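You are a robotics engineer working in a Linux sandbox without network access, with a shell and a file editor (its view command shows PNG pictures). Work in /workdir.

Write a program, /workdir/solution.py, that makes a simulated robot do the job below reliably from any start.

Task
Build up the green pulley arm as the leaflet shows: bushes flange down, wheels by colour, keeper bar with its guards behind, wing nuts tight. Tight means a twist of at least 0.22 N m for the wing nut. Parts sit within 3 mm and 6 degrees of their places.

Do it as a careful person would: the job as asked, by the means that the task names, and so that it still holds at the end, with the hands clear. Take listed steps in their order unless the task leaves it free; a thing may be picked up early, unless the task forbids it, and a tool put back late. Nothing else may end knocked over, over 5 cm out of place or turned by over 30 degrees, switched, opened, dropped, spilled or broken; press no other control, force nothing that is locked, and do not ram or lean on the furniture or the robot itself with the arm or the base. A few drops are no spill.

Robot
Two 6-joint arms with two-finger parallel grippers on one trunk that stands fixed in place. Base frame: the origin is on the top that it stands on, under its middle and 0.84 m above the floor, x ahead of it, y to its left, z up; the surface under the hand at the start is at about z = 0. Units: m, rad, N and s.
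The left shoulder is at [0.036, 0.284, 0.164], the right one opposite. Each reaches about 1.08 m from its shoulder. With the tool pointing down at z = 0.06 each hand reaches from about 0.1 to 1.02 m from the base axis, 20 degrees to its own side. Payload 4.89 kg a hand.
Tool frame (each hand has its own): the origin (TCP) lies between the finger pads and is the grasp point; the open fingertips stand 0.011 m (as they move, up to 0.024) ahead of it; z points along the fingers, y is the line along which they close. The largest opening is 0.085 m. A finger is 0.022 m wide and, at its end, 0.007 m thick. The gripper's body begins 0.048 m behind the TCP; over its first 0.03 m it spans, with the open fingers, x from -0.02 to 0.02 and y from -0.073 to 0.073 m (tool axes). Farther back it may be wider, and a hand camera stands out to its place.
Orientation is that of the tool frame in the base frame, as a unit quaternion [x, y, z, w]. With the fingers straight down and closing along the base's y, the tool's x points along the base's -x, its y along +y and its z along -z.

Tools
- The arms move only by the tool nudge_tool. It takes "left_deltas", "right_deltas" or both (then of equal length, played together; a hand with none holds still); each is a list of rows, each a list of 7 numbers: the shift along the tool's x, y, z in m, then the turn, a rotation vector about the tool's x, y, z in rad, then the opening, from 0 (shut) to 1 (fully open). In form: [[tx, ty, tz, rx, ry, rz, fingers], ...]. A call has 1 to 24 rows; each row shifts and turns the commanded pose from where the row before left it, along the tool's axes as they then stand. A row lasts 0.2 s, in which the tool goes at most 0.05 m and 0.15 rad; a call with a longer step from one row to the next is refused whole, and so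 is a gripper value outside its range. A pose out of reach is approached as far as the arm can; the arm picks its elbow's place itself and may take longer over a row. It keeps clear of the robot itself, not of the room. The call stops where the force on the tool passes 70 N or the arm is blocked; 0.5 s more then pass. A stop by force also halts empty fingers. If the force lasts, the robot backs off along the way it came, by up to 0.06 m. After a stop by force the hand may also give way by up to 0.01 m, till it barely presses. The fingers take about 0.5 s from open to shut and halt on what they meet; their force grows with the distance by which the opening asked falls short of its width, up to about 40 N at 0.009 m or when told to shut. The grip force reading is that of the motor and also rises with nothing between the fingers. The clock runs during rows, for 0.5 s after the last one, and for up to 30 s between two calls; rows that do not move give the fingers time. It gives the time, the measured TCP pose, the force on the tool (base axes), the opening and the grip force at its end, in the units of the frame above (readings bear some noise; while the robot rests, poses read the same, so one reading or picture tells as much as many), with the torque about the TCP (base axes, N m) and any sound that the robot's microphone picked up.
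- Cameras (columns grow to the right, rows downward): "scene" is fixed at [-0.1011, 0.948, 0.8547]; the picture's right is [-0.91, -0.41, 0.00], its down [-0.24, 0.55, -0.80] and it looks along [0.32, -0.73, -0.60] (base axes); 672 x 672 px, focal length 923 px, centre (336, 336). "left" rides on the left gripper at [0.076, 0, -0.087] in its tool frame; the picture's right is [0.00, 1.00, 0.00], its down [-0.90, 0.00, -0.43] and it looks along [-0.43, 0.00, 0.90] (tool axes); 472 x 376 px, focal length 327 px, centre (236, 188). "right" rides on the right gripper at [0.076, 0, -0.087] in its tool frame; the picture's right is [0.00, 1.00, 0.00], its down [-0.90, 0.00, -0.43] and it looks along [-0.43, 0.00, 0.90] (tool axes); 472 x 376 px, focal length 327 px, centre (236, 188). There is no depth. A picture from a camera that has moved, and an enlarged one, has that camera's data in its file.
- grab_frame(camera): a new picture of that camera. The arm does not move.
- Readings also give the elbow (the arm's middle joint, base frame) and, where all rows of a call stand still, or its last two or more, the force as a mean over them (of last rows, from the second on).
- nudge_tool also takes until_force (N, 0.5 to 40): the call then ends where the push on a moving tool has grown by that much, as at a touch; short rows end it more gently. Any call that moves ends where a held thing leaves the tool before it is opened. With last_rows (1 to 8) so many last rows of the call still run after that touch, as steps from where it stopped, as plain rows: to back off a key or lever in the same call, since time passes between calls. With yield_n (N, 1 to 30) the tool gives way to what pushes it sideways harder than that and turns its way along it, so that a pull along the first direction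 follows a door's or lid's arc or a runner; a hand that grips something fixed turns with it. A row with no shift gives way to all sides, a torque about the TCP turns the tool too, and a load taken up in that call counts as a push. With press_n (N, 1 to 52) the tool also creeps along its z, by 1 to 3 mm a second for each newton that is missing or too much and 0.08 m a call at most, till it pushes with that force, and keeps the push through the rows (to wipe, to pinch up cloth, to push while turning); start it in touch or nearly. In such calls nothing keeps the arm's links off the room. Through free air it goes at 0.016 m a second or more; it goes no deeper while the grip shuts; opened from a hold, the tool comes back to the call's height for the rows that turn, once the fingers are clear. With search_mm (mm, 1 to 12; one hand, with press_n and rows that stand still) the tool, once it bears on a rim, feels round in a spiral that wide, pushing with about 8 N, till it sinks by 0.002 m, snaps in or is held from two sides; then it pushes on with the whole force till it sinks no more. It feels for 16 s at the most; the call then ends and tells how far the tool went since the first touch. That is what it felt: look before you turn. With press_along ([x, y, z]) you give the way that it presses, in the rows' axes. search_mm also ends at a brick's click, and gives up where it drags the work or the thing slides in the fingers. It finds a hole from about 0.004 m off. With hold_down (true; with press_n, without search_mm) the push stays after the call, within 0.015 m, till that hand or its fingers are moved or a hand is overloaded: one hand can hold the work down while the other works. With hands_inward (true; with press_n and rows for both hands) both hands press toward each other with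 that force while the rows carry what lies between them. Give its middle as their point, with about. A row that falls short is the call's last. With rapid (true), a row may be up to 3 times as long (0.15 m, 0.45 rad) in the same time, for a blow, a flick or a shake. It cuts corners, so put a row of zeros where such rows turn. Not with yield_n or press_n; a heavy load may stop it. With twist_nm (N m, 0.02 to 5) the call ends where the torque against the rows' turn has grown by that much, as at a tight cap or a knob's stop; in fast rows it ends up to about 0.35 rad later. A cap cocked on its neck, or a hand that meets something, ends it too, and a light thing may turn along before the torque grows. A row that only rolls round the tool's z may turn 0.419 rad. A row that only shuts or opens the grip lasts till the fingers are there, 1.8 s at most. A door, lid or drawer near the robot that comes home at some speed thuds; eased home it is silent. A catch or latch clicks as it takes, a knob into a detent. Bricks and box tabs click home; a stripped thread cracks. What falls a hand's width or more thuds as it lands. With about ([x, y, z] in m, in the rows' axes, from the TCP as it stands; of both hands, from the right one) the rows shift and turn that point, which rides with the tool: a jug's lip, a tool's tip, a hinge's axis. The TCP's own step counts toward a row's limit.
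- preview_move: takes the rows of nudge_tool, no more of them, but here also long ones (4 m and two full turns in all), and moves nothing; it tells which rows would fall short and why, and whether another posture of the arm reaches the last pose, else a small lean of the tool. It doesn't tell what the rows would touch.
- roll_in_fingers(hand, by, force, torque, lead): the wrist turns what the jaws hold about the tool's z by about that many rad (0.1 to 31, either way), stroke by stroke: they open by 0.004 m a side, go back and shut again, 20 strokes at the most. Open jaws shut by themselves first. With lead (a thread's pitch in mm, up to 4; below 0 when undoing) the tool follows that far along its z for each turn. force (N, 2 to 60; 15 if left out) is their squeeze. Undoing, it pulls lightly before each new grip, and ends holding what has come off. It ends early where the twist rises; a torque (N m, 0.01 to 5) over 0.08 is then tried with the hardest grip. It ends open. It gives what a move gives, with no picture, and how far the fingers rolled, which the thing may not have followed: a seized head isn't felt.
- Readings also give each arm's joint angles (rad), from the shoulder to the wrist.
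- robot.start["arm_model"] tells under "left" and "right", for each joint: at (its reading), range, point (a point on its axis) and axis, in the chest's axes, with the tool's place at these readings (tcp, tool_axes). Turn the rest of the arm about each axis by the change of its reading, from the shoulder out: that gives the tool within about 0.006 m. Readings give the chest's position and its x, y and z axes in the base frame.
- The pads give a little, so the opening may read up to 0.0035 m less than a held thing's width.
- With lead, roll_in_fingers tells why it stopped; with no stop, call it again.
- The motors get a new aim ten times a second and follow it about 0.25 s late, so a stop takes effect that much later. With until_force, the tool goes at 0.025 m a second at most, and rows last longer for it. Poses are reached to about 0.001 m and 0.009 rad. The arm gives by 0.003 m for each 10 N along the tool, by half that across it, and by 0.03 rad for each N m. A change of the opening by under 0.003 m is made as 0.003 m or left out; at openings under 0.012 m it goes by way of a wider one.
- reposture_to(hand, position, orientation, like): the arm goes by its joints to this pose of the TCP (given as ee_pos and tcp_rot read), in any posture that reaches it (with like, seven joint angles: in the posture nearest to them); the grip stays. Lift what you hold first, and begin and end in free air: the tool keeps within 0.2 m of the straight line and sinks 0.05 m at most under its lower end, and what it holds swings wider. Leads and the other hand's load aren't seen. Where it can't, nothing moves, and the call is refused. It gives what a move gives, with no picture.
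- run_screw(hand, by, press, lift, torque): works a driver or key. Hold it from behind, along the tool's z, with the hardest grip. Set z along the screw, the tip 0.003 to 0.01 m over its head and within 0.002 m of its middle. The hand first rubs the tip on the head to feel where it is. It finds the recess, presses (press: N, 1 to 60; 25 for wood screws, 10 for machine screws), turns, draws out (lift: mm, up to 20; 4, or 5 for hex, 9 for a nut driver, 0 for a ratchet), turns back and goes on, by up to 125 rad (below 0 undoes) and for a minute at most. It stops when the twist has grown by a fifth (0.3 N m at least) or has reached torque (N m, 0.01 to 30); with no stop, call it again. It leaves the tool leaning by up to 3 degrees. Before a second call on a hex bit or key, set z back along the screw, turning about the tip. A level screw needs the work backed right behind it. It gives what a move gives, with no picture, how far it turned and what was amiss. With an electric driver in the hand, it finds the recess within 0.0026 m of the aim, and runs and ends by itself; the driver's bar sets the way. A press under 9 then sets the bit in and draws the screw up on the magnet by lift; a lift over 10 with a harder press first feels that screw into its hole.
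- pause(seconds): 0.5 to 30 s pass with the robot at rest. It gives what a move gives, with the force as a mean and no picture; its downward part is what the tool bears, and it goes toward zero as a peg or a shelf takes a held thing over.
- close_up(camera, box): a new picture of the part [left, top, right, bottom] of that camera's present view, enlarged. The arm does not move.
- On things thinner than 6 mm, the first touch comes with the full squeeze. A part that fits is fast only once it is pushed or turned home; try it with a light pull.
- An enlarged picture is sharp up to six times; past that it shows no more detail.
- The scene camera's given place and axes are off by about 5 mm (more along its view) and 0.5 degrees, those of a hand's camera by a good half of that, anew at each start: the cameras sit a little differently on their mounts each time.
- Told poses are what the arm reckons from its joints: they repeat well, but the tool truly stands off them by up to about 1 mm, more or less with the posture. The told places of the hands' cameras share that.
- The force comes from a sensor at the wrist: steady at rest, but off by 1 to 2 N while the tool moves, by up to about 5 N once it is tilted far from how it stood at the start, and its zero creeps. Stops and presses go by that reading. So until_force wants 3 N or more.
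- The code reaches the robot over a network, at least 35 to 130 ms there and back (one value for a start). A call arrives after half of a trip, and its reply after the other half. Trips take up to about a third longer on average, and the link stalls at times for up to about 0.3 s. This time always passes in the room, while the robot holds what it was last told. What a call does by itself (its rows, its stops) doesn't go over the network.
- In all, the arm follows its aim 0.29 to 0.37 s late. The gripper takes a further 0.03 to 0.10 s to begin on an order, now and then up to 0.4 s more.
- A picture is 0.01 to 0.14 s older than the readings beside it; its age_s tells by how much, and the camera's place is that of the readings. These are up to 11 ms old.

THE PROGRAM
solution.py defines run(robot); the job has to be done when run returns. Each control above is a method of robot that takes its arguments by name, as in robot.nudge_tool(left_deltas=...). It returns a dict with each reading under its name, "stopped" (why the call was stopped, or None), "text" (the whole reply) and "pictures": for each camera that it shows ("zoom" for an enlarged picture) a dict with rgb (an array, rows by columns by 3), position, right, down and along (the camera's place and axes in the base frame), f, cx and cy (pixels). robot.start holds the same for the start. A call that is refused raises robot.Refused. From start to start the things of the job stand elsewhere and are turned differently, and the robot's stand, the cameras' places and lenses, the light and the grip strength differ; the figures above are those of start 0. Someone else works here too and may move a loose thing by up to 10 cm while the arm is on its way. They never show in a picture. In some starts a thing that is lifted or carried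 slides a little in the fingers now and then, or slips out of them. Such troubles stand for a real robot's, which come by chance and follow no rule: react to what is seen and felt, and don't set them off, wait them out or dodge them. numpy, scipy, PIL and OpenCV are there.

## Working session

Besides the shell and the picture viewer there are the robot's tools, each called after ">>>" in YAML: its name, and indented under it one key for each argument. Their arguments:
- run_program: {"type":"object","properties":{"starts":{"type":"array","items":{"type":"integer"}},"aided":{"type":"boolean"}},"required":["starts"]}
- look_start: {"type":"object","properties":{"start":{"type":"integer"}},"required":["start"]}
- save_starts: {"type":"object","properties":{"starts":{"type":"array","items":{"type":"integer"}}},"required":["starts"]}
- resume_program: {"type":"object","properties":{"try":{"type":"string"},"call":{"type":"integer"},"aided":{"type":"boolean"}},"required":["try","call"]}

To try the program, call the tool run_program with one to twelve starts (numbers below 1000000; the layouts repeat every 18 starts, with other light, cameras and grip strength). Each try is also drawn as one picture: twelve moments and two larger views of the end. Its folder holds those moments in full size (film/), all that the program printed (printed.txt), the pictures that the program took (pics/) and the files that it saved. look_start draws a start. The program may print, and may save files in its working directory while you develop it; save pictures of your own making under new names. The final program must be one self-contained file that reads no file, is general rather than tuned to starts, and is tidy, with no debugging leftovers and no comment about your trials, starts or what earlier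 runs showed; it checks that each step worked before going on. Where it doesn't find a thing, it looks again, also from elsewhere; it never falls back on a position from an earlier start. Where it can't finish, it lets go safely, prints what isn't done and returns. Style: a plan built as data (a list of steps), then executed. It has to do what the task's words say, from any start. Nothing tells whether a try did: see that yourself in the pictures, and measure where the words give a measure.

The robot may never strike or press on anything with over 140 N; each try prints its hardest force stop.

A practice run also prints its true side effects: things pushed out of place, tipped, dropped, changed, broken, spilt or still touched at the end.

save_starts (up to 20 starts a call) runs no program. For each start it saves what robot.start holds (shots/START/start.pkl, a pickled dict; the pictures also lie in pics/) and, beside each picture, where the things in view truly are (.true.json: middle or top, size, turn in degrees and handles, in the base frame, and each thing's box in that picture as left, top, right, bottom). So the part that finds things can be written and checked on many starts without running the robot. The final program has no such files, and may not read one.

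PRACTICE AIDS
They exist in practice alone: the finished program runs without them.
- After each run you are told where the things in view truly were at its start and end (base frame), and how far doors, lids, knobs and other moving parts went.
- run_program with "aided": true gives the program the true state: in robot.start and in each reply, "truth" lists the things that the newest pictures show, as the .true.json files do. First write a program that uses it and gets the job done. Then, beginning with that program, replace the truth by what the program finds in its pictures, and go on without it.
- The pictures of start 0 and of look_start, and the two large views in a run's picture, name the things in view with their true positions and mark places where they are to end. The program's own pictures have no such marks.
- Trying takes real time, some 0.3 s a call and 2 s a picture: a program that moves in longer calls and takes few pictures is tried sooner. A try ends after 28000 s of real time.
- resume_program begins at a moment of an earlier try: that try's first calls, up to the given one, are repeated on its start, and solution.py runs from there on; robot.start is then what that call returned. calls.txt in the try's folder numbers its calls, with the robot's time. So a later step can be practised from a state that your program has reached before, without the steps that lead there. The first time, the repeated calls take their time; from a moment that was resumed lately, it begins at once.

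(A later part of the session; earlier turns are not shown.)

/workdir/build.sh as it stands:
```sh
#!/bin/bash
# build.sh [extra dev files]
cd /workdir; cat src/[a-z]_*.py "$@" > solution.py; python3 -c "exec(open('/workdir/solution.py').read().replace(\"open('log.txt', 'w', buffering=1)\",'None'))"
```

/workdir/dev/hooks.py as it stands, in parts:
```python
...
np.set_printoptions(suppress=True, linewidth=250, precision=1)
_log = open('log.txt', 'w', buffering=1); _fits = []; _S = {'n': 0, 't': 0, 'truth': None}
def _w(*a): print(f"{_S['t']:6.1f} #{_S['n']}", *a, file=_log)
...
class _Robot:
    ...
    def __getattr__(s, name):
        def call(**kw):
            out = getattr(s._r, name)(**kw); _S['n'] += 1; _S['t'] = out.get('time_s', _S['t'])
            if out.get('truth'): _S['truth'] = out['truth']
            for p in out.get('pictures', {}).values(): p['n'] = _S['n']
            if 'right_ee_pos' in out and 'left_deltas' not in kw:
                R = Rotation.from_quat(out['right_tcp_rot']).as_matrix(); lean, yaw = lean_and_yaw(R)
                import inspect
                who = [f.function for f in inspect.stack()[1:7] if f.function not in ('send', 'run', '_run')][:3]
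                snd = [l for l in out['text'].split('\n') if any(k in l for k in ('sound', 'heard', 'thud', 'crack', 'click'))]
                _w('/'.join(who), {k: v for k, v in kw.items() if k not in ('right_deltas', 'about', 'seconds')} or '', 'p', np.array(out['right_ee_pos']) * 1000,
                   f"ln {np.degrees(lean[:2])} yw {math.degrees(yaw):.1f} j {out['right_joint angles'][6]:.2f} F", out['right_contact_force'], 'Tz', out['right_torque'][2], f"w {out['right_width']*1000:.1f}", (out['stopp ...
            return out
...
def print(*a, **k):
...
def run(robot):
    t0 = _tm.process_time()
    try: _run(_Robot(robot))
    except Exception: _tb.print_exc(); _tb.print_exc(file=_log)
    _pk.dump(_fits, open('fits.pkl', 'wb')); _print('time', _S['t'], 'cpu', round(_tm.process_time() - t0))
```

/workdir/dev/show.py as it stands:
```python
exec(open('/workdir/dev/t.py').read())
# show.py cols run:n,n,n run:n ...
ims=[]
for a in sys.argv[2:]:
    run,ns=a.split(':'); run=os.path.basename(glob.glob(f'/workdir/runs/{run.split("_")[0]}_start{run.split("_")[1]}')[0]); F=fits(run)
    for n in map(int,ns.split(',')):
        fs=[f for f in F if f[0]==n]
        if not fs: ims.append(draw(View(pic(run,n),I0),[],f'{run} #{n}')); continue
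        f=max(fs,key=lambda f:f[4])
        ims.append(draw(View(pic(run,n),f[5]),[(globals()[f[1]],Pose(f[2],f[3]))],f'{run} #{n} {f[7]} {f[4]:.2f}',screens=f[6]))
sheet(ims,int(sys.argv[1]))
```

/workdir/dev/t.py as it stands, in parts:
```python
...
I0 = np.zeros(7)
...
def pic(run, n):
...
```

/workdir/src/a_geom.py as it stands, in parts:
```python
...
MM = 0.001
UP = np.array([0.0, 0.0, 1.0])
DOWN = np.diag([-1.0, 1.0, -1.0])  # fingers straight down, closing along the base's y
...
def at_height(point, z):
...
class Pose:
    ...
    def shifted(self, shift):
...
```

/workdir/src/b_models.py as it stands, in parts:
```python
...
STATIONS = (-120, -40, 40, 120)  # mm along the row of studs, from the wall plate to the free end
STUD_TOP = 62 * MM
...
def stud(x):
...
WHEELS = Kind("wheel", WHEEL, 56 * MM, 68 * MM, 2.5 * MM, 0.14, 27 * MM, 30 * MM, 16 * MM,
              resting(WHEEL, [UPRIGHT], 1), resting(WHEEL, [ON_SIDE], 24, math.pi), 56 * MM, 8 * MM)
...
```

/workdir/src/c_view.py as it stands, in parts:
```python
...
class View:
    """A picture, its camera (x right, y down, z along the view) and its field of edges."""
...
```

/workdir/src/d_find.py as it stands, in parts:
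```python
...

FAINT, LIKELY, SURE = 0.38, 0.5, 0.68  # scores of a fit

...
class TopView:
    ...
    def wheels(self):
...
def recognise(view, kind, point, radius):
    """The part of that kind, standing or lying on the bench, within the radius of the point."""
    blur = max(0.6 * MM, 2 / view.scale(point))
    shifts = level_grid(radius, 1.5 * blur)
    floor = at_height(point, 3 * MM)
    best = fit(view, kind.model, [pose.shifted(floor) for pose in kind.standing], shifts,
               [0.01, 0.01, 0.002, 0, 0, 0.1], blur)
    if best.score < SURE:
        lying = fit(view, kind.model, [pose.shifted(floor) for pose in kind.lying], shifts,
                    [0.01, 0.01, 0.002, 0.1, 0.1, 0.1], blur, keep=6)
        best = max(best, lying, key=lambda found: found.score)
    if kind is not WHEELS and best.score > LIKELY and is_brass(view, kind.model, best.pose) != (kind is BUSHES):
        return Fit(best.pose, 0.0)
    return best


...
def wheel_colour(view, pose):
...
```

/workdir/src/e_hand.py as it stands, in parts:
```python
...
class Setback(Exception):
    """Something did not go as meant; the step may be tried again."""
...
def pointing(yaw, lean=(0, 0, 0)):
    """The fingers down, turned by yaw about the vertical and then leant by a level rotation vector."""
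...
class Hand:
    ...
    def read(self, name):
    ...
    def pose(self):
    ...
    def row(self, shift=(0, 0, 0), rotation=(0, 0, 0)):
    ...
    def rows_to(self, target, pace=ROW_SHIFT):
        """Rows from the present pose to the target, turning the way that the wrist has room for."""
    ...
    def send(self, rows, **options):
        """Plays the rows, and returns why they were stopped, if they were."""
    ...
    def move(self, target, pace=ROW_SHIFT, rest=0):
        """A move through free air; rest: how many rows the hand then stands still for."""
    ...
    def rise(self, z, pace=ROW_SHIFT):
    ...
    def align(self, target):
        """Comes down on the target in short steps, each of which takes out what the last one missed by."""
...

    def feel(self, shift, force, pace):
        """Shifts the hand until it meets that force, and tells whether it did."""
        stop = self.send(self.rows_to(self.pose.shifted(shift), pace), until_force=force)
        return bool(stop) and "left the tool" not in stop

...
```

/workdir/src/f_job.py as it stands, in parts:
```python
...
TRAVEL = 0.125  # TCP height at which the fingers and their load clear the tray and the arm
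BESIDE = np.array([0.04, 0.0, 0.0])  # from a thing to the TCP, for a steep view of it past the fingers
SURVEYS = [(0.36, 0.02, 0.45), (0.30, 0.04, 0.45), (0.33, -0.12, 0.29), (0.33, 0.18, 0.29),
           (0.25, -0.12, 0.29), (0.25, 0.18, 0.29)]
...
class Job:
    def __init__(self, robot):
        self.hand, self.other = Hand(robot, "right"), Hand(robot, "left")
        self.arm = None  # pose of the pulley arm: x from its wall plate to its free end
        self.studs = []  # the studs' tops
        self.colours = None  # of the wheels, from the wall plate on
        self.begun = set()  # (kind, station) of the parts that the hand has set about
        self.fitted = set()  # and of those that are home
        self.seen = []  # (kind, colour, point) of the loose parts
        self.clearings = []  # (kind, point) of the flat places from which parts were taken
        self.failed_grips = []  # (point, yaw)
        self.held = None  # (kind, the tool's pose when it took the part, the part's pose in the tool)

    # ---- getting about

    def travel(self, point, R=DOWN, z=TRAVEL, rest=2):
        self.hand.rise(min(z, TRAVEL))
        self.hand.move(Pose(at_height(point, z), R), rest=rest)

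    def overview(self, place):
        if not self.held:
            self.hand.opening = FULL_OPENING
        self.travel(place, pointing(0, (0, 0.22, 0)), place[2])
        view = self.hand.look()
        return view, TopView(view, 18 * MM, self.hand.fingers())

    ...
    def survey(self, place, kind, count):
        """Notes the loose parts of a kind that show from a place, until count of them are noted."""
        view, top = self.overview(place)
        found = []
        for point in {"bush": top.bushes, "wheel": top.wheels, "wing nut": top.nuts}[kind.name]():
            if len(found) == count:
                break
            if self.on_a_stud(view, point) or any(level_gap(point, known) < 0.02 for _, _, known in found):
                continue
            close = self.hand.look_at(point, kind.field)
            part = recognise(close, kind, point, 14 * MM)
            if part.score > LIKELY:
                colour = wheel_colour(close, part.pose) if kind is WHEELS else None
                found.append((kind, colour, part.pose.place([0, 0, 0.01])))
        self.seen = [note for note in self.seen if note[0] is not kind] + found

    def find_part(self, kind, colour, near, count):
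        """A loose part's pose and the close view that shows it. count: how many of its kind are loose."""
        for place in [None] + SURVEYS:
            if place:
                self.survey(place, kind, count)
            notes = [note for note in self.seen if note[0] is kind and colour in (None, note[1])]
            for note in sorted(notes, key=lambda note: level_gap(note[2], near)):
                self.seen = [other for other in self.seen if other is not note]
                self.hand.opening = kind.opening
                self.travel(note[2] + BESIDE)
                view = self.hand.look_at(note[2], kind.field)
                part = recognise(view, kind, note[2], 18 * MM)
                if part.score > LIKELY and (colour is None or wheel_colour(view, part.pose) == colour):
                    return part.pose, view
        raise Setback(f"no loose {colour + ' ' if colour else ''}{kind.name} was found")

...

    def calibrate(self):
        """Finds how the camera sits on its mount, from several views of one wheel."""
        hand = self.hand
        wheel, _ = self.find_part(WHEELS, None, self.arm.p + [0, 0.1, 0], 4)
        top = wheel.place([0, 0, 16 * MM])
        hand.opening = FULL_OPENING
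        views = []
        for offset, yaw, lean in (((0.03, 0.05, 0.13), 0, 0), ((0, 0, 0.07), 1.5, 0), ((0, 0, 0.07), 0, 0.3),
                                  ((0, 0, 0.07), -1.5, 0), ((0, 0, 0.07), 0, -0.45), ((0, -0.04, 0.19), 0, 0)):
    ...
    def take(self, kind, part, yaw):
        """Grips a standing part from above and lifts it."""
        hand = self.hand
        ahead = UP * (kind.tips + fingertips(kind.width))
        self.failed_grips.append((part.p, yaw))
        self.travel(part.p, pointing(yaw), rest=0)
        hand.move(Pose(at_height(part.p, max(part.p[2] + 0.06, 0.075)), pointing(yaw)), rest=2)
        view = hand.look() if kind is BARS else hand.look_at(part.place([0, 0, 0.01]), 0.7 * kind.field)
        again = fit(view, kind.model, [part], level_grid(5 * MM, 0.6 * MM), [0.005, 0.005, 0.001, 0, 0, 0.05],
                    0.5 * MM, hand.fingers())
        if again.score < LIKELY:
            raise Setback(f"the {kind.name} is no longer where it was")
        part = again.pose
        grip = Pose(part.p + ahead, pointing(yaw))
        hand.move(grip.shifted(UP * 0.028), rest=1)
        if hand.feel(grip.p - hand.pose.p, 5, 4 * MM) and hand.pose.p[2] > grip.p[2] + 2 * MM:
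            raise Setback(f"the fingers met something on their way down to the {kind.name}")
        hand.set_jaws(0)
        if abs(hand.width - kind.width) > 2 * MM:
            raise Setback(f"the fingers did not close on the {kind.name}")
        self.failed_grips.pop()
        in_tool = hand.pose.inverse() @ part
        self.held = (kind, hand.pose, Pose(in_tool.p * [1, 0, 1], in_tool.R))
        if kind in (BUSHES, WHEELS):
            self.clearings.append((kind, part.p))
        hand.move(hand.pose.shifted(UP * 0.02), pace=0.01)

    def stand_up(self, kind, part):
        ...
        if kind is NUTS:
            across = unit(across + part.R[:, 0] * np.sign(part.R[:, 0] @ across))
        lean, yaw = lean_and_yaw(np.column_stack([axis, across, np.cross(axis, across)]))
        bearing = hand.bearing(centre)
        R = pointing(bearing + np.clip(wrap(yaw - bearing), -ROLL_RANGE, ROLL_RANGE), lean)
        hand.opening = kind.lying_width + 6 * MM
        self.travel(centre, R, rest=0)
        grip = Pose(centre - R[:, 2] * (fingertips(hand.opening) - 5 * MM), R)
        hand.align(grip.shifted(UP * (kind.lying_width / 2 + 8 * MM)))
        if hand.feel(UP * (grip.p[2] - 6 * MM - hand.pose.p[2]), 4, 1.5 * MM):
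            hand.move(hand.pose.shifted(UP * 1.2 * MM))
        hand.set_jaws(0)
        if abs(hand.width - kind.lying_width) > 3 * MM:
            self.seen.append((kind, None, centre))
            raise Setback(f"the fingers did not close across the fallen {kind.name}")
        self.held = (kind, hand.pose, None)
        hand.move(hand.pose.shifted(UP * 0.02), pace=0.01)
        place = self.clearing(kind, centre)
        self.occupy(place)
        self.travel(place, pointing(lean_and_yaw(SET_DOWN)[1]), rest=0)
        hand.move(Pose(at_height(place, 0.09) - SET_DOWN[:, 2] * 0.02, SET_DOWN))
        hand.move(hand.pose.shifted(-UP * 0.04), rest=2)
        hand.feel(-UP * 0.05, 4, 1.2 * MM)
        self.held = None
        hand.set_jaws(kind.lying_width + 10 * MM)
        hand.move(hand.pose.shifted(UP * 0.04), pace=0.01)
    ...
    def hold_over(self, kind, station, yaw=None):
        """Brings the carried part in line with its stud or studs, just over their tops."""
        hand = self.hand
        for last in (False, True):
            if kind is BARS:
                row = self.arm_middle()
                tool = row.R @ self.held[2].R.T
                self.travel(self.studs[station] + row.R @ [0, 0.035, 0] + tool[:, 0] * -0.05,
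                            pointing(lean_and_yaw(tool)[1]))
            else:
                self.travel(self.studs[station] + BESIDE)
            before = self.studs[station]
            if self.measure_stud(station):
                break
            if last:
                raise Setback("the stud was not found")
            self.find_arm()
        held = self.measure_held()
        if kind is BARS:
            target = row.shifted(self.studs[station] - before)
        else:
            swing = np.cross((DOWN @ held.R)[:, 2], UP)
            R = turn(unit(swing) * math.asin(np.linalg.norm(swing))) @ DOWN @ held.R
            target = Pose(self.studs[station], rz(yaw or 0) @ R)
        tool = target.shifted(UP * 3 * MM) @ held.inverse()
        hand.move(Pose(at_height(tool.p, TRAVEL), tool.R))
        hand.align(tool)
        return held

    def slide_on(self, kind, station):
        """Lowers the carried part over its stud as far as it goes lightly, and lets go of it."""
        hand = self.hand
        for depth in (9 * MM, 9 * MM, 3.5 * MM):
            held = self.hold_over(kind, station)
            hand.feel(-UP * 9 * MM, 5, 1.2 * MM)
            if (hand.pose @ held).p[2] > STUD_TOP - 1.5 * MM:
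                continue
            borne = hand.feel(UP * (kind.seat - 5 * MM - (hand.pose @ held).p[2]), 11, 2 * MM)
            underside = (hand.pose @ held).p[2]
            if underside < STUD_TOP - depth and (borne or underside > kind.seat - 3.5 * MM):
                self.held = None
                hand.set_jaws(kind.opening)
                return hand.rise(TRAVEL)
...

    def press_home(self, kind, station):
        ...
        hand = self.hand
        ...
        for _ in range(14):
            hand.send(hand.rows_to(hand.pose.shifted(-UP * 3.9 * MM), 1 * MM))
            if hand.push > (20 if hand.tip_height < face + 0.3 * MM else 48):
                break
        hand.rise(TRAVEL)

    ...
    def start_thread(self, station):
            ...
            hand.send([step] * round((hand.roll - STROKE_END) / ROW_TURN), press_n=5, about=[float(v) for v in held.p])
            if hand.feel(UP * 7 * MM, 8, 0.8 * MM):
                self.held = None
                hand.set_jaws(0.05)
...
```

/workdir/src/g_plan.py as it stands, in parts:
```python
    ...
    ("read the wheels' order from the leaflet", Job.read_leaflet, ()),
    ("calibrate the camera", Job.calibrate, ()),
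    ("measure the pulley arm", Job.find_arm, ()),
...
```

```bash
cd /workdir && python3 - <<'E'
def sub(path, pairs):
    s=open(path).read()
    for a,b in pairs:
        assert s.count(a)==1,(path,a,s.count(a))
        s=s.replace(a,b)
    open(path,'w').write(s)
sub('src/e_hand.py',[
('''    def feel(self, shift, force, pace):''','''    def shift(self, shift, pace, rest=0):
        """A short step that may end in touch, where the arm gives."""
        self.send(self.rows_to(self.pose.shifted(shift), pace) + [self.row()] * rest)

    def feel(self, shift, force, pace):'''),
])
sub('src/d_find.py',[
('''               [0.01, 0.01, 0.002, 0, 0, 0.1], blur)
    if best.score < SURE:''','''               [0.01, 0.01, kind.width / 7, 0, 0, 0.1], blur)
    if best.score < SURE:'''),
])
sub('src/f_job.py',[
('''        self.colours = None  # of the wheels''','''        self.ground = None  # opposite corners of the patch of bench that the arm and its parts take up
        self.colours = None  # of the wheels'''),
('''        self.held = None  # (kind, the tool's pose when it took the part, the part's pose in the tool)
''','''        self.held = None  # (kind, the tool's pose when it took the part, the part's pose in the tool)
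        self.unloaded = 0.0  # what the push read with that part in free air
'''),
('''    def overview(self, place):''','''    def on_ground(self, point):
        return self.ground is None or np.all((self.ground[0] < point[:2]) & (point[:2] < self.ground[1]))

    def go_beside(self, point):
        """Goes to where a thing shows well. Off the known ground, the hand feels its way down."""
        if not self.on_ground(point) and not self.on_ground(point + BESIDE):
            self.hand.rise(ABOVE_ALL)
            self.travel(point + BESIDE, z=ABOVE_ALL)
            if self.hand.feel(UP * (TRAVEL - 0.02 - ABOVE_ALL), 6, 5 * MM):
                self.hand.rise(ABOVE_ALL)
                raise Setback("the hand met something on its way down")
        self.travel(point + BESIDE)

    def overview(self, place):'''),
('''BESIDE = np.array''','''ABOVE_ALL = 0.3  # and at which they clear what stands round the work
BESIDE = np.array'''),
('''            if part.score > LIKELY:
                colour = wheel_colour(close, part.pose) if kind is WHEELS else None
''','''            if part.score > (LIKELY if self.on_ground(part.pose.p) else CLEAR):
                colour = wheel_colour(close, part.pose) if kind is WHEELS else None
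'''),
('''                self.travel(note[2] + BESIDE)
''','''                self.go_beside(note[2])
'''),
('''    def calibrate(self):''','''    def take_stock(self):
        """Finds the wheels. With the pulley arm they mark out the ground where the hand has room."""
        for place in SURVEYS:
            self.survey(place, WHEELS, len(STATIONS))
            if len(self.seen) == len(STATIONS):
                points = np.array(self.studs + [point for _, _, point in self.seen])[:, :2]
                self.ground = (points.min(axis=0) - 0.05, points.max(axis=0) + 0.05)
                return
        raise Setback("the four wheels were not found")

    def calibrate(self):'''),
('''        hand.align(tool)
        return held
''','''        hand.align(tool)
        self.unloaded = hand.push
        return held

    def caught(self):
        """Tries with a light pull whether the carried part holds on to its stud."""
        self.hand.shift(UP * 5 * MM, 1 * MM, rest=2)
        pulled = self.hand.push < self.unloaded - 3
        if pulled:
            self.hand.shift(-UP * 4 * MM, 1 * MM)
        return pulled
'''),
('''            if underside < STUD_TOP - depth and (borne or underside > kind.seat - 3.5 * MM):
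''','''            if underside < STUD_TOP - depth and (borne or underside > kind.seat - 3.5 * MM) or self.caught():
'''),
('''            hand.send(hand.rows_to(hand.pose.shifted(-UP * 3.9 * MM), 1 * MM))
''','''            hand.shift(-UP * 3.9 * MM, 1 * MM)
'''),
('''            if hand.feel(UP * 7 * MM, 8, 0.8 * MM):
''','''            if self.caught():
'''),
])
sub('src/d_find.py',[('FAINT, LIKELY, SURE = 0.38, 0.5, 0.68','FAINT, LIKELY, CLEAR, SURE = 0.38, 0.5, 0.62, 0.68')])
sub('src/g_plan.py',[('''    ("calibrate the camera"''','''    ("find the wheels", Job.take_stock, ()),
    ("calibrate the camera"''')])
sub('dev/hooks.py',[("if out.get('truth'): _S['truth'] = out['truth']","if out.get('truth'): _S['truth'] = _TR[_S['n']] = out['truth']"),
("_fits = [];","_fits = []; _TR = {};"),("_pk.dump(_fits, open('fits.pkl', 'wb'));","_pk.dump(_fits, open('fits.pkl', 'wb')); _pk.dump(_TR, open('truth.pkl', 'wb'));")])
E
python3 - <<'E'
exec(open('/workdir/dev/t.py').read())
for run,n,p in (('020_start8',17,[.3767,.1534,.02]),('020_start8',19,[.3769,.2359,.02]),('020_start8',21,[.3759,-.1401,.02]),('020_start11',15,[.432,-.27,.02])):
    v=View(pic(run,n),I0); f=recognise(v,WHEELS,np.array(p),.018); print(f.score,f.pose.p)
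E
```

```text
0.9668918838681723 [0.375 0.152 0.013]
0.9494353585676126 [0.375 0.234 0.013]
0.9434121535465773 [ 0.375 -0.14   0.013]
0.5120121319706389 [ 0.432 -0.269  0.003]
```

```bash
cd /workdir && python3 dev/show.py 4 020_11:15 020_8:17 020_4:651,684
```

```text
(no output)
```

View /workdir/view/a.png

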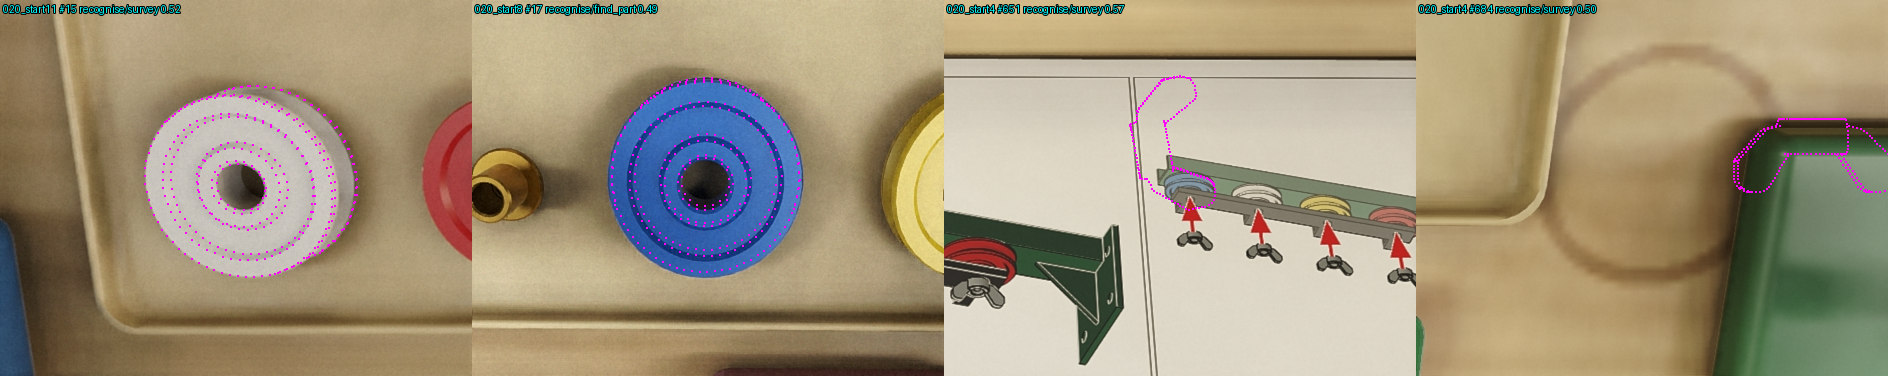

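```bash
cd /workdir && cat > dev/sub.py <<'E'
def sub(path, pairs):
    path='/workdir/'+path
    s=open(path).read()
    for a,b in pairs:
        assert s.count(a)==1,(path,a,s.count(a))
        s=s.replace(a,b)
    open(path,'w').write(s)
E
python3 - <<'E'
exec(open('/workdir/dev/sub.py').read())
s=open('/workdir/src/f_job.py').read()
a=s.index('    def travel(self, point'); b=s.index('    def overview(self, place)')
s=s[:a]+'''    def on_ground(self, point):
        return self.ground is None or np.all((self.ground[0] < point[:2]) & (point[:2] < self.ground[1]))

    def descend(self, target, rest=0):
        """Goes down to the target; off the known ground, by feel."""
        if not self.on_ground(target.p) and self.hand.feel(UP * (target.p - self.hand.pose.p), 6, 5 * MM):
            raise Setback("the hand met something on its way down")
        self.hand.move(target, rest=rest)

    def travel(self, point, R=DOWN, z=TRAVEL, rest=2):
        """Goes over a point. If that is off the known ground, it comes to it from above."""
        target = Pose(at_height(point, z), R)
        if z >= ABOVE_ALL or self.on_ground(target.p) or self.on_ground(target.p - BESIDE):
            self.hand.rise(min(z, TRAVEL))
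            return self.hand.move(target, rest=rest)
        self.hand.rise(ABOVE_ALL)
        self.hand.move(Pose(at_height(point, ABOVE_ALL), R))
        self.descend(target, rest)

'''+s[b:]
open('/workdir/src/f_job.py','w').write(s)
sub('src/f_job.py',[
('ABOVE_ALL = 0.3 ','ABOVE_ALL = 0.29 '),
('                self.go_beside(note[2])\n','                self.travel(note[2] + BESIDE)\n'),
('''        for place in SURVEYS:
            self.survey(place, WHEELS, len(STATIONS))
            if len(self.seen) == len(STATIONS):
                points = np.array(self.studs + [point for _, _, point in self.seen])[:, :2]
''','''        wheels = {}
        for place in SURVEYS:
            self.survey(place, WHEELS, len(self.colours))
            wheels.update({colour: point for _, colour, point in self.seen})
            if len(wheels) == len(self.colours):
                points = np.array([*self.studs, *wheels.values()])[:, :2]
'''),
('''        hand.move(Pose(at_height(part.p, max(part.p[2] + 0.06, 0.075)), pointing(yaw)), rest=2)
''','''        self.descend(Pose(at_height(part.p, max(part.p[2] + 0.06, 0.075)), pointing(yaw)), rest=2)
'''),
('''        hand.move(grip.shifted(UP * 0.028), rest=1)
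''','''        self.descend(grip.shifted(UP * 0.028), rest=1)
'''),
('''        hand.align(grip.shifted(UP * (kind.lying_width / 2 + 8 * MM)))
''','''        self.descend(grip.shifted(UP * (kind.lying_width / 2 + 16 * MM)))
        hand.align(grip.shifted(UP * (kind.lying_width / 2 + 8 * MM)))
        self.unloaded = hand.push
'''),
('''            raise Setback(f"the fingers did not close across the fallen {kind.name}")
''','''            raise Setback(f"the fingers did not close across the fallen {kind.name}")
        if self.caught():
            raise Setback(f"what was taken for a fallen {kind.name} is not loose")
'''),
('"""Tries with a light pull whether the carried part holds on to its stud."""','"""Tries with a light pull whether the part in the fingers holds on to something."""'),
("        self.unloaded = 0.0  # what the push read with that part in free air","        self.unloaded = 0.0  # what the push last read in free air"),
])
E
./build.sh dev/hooks.py
```

```text
(no output)
```

```bash
cd /workdir && python3 - <<'E'
exec(open('/workdir/dev/sub.py').read())
sub('src/f_job.py',[('''            raise Setback("the hand met something on its way down")''','''            self.hand.rise(ABOVE_ALL)
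            raise Setback("the hand met something on its way down")''')])
E
./build.sh dev/hooks.py
```

```text
(no output)
```

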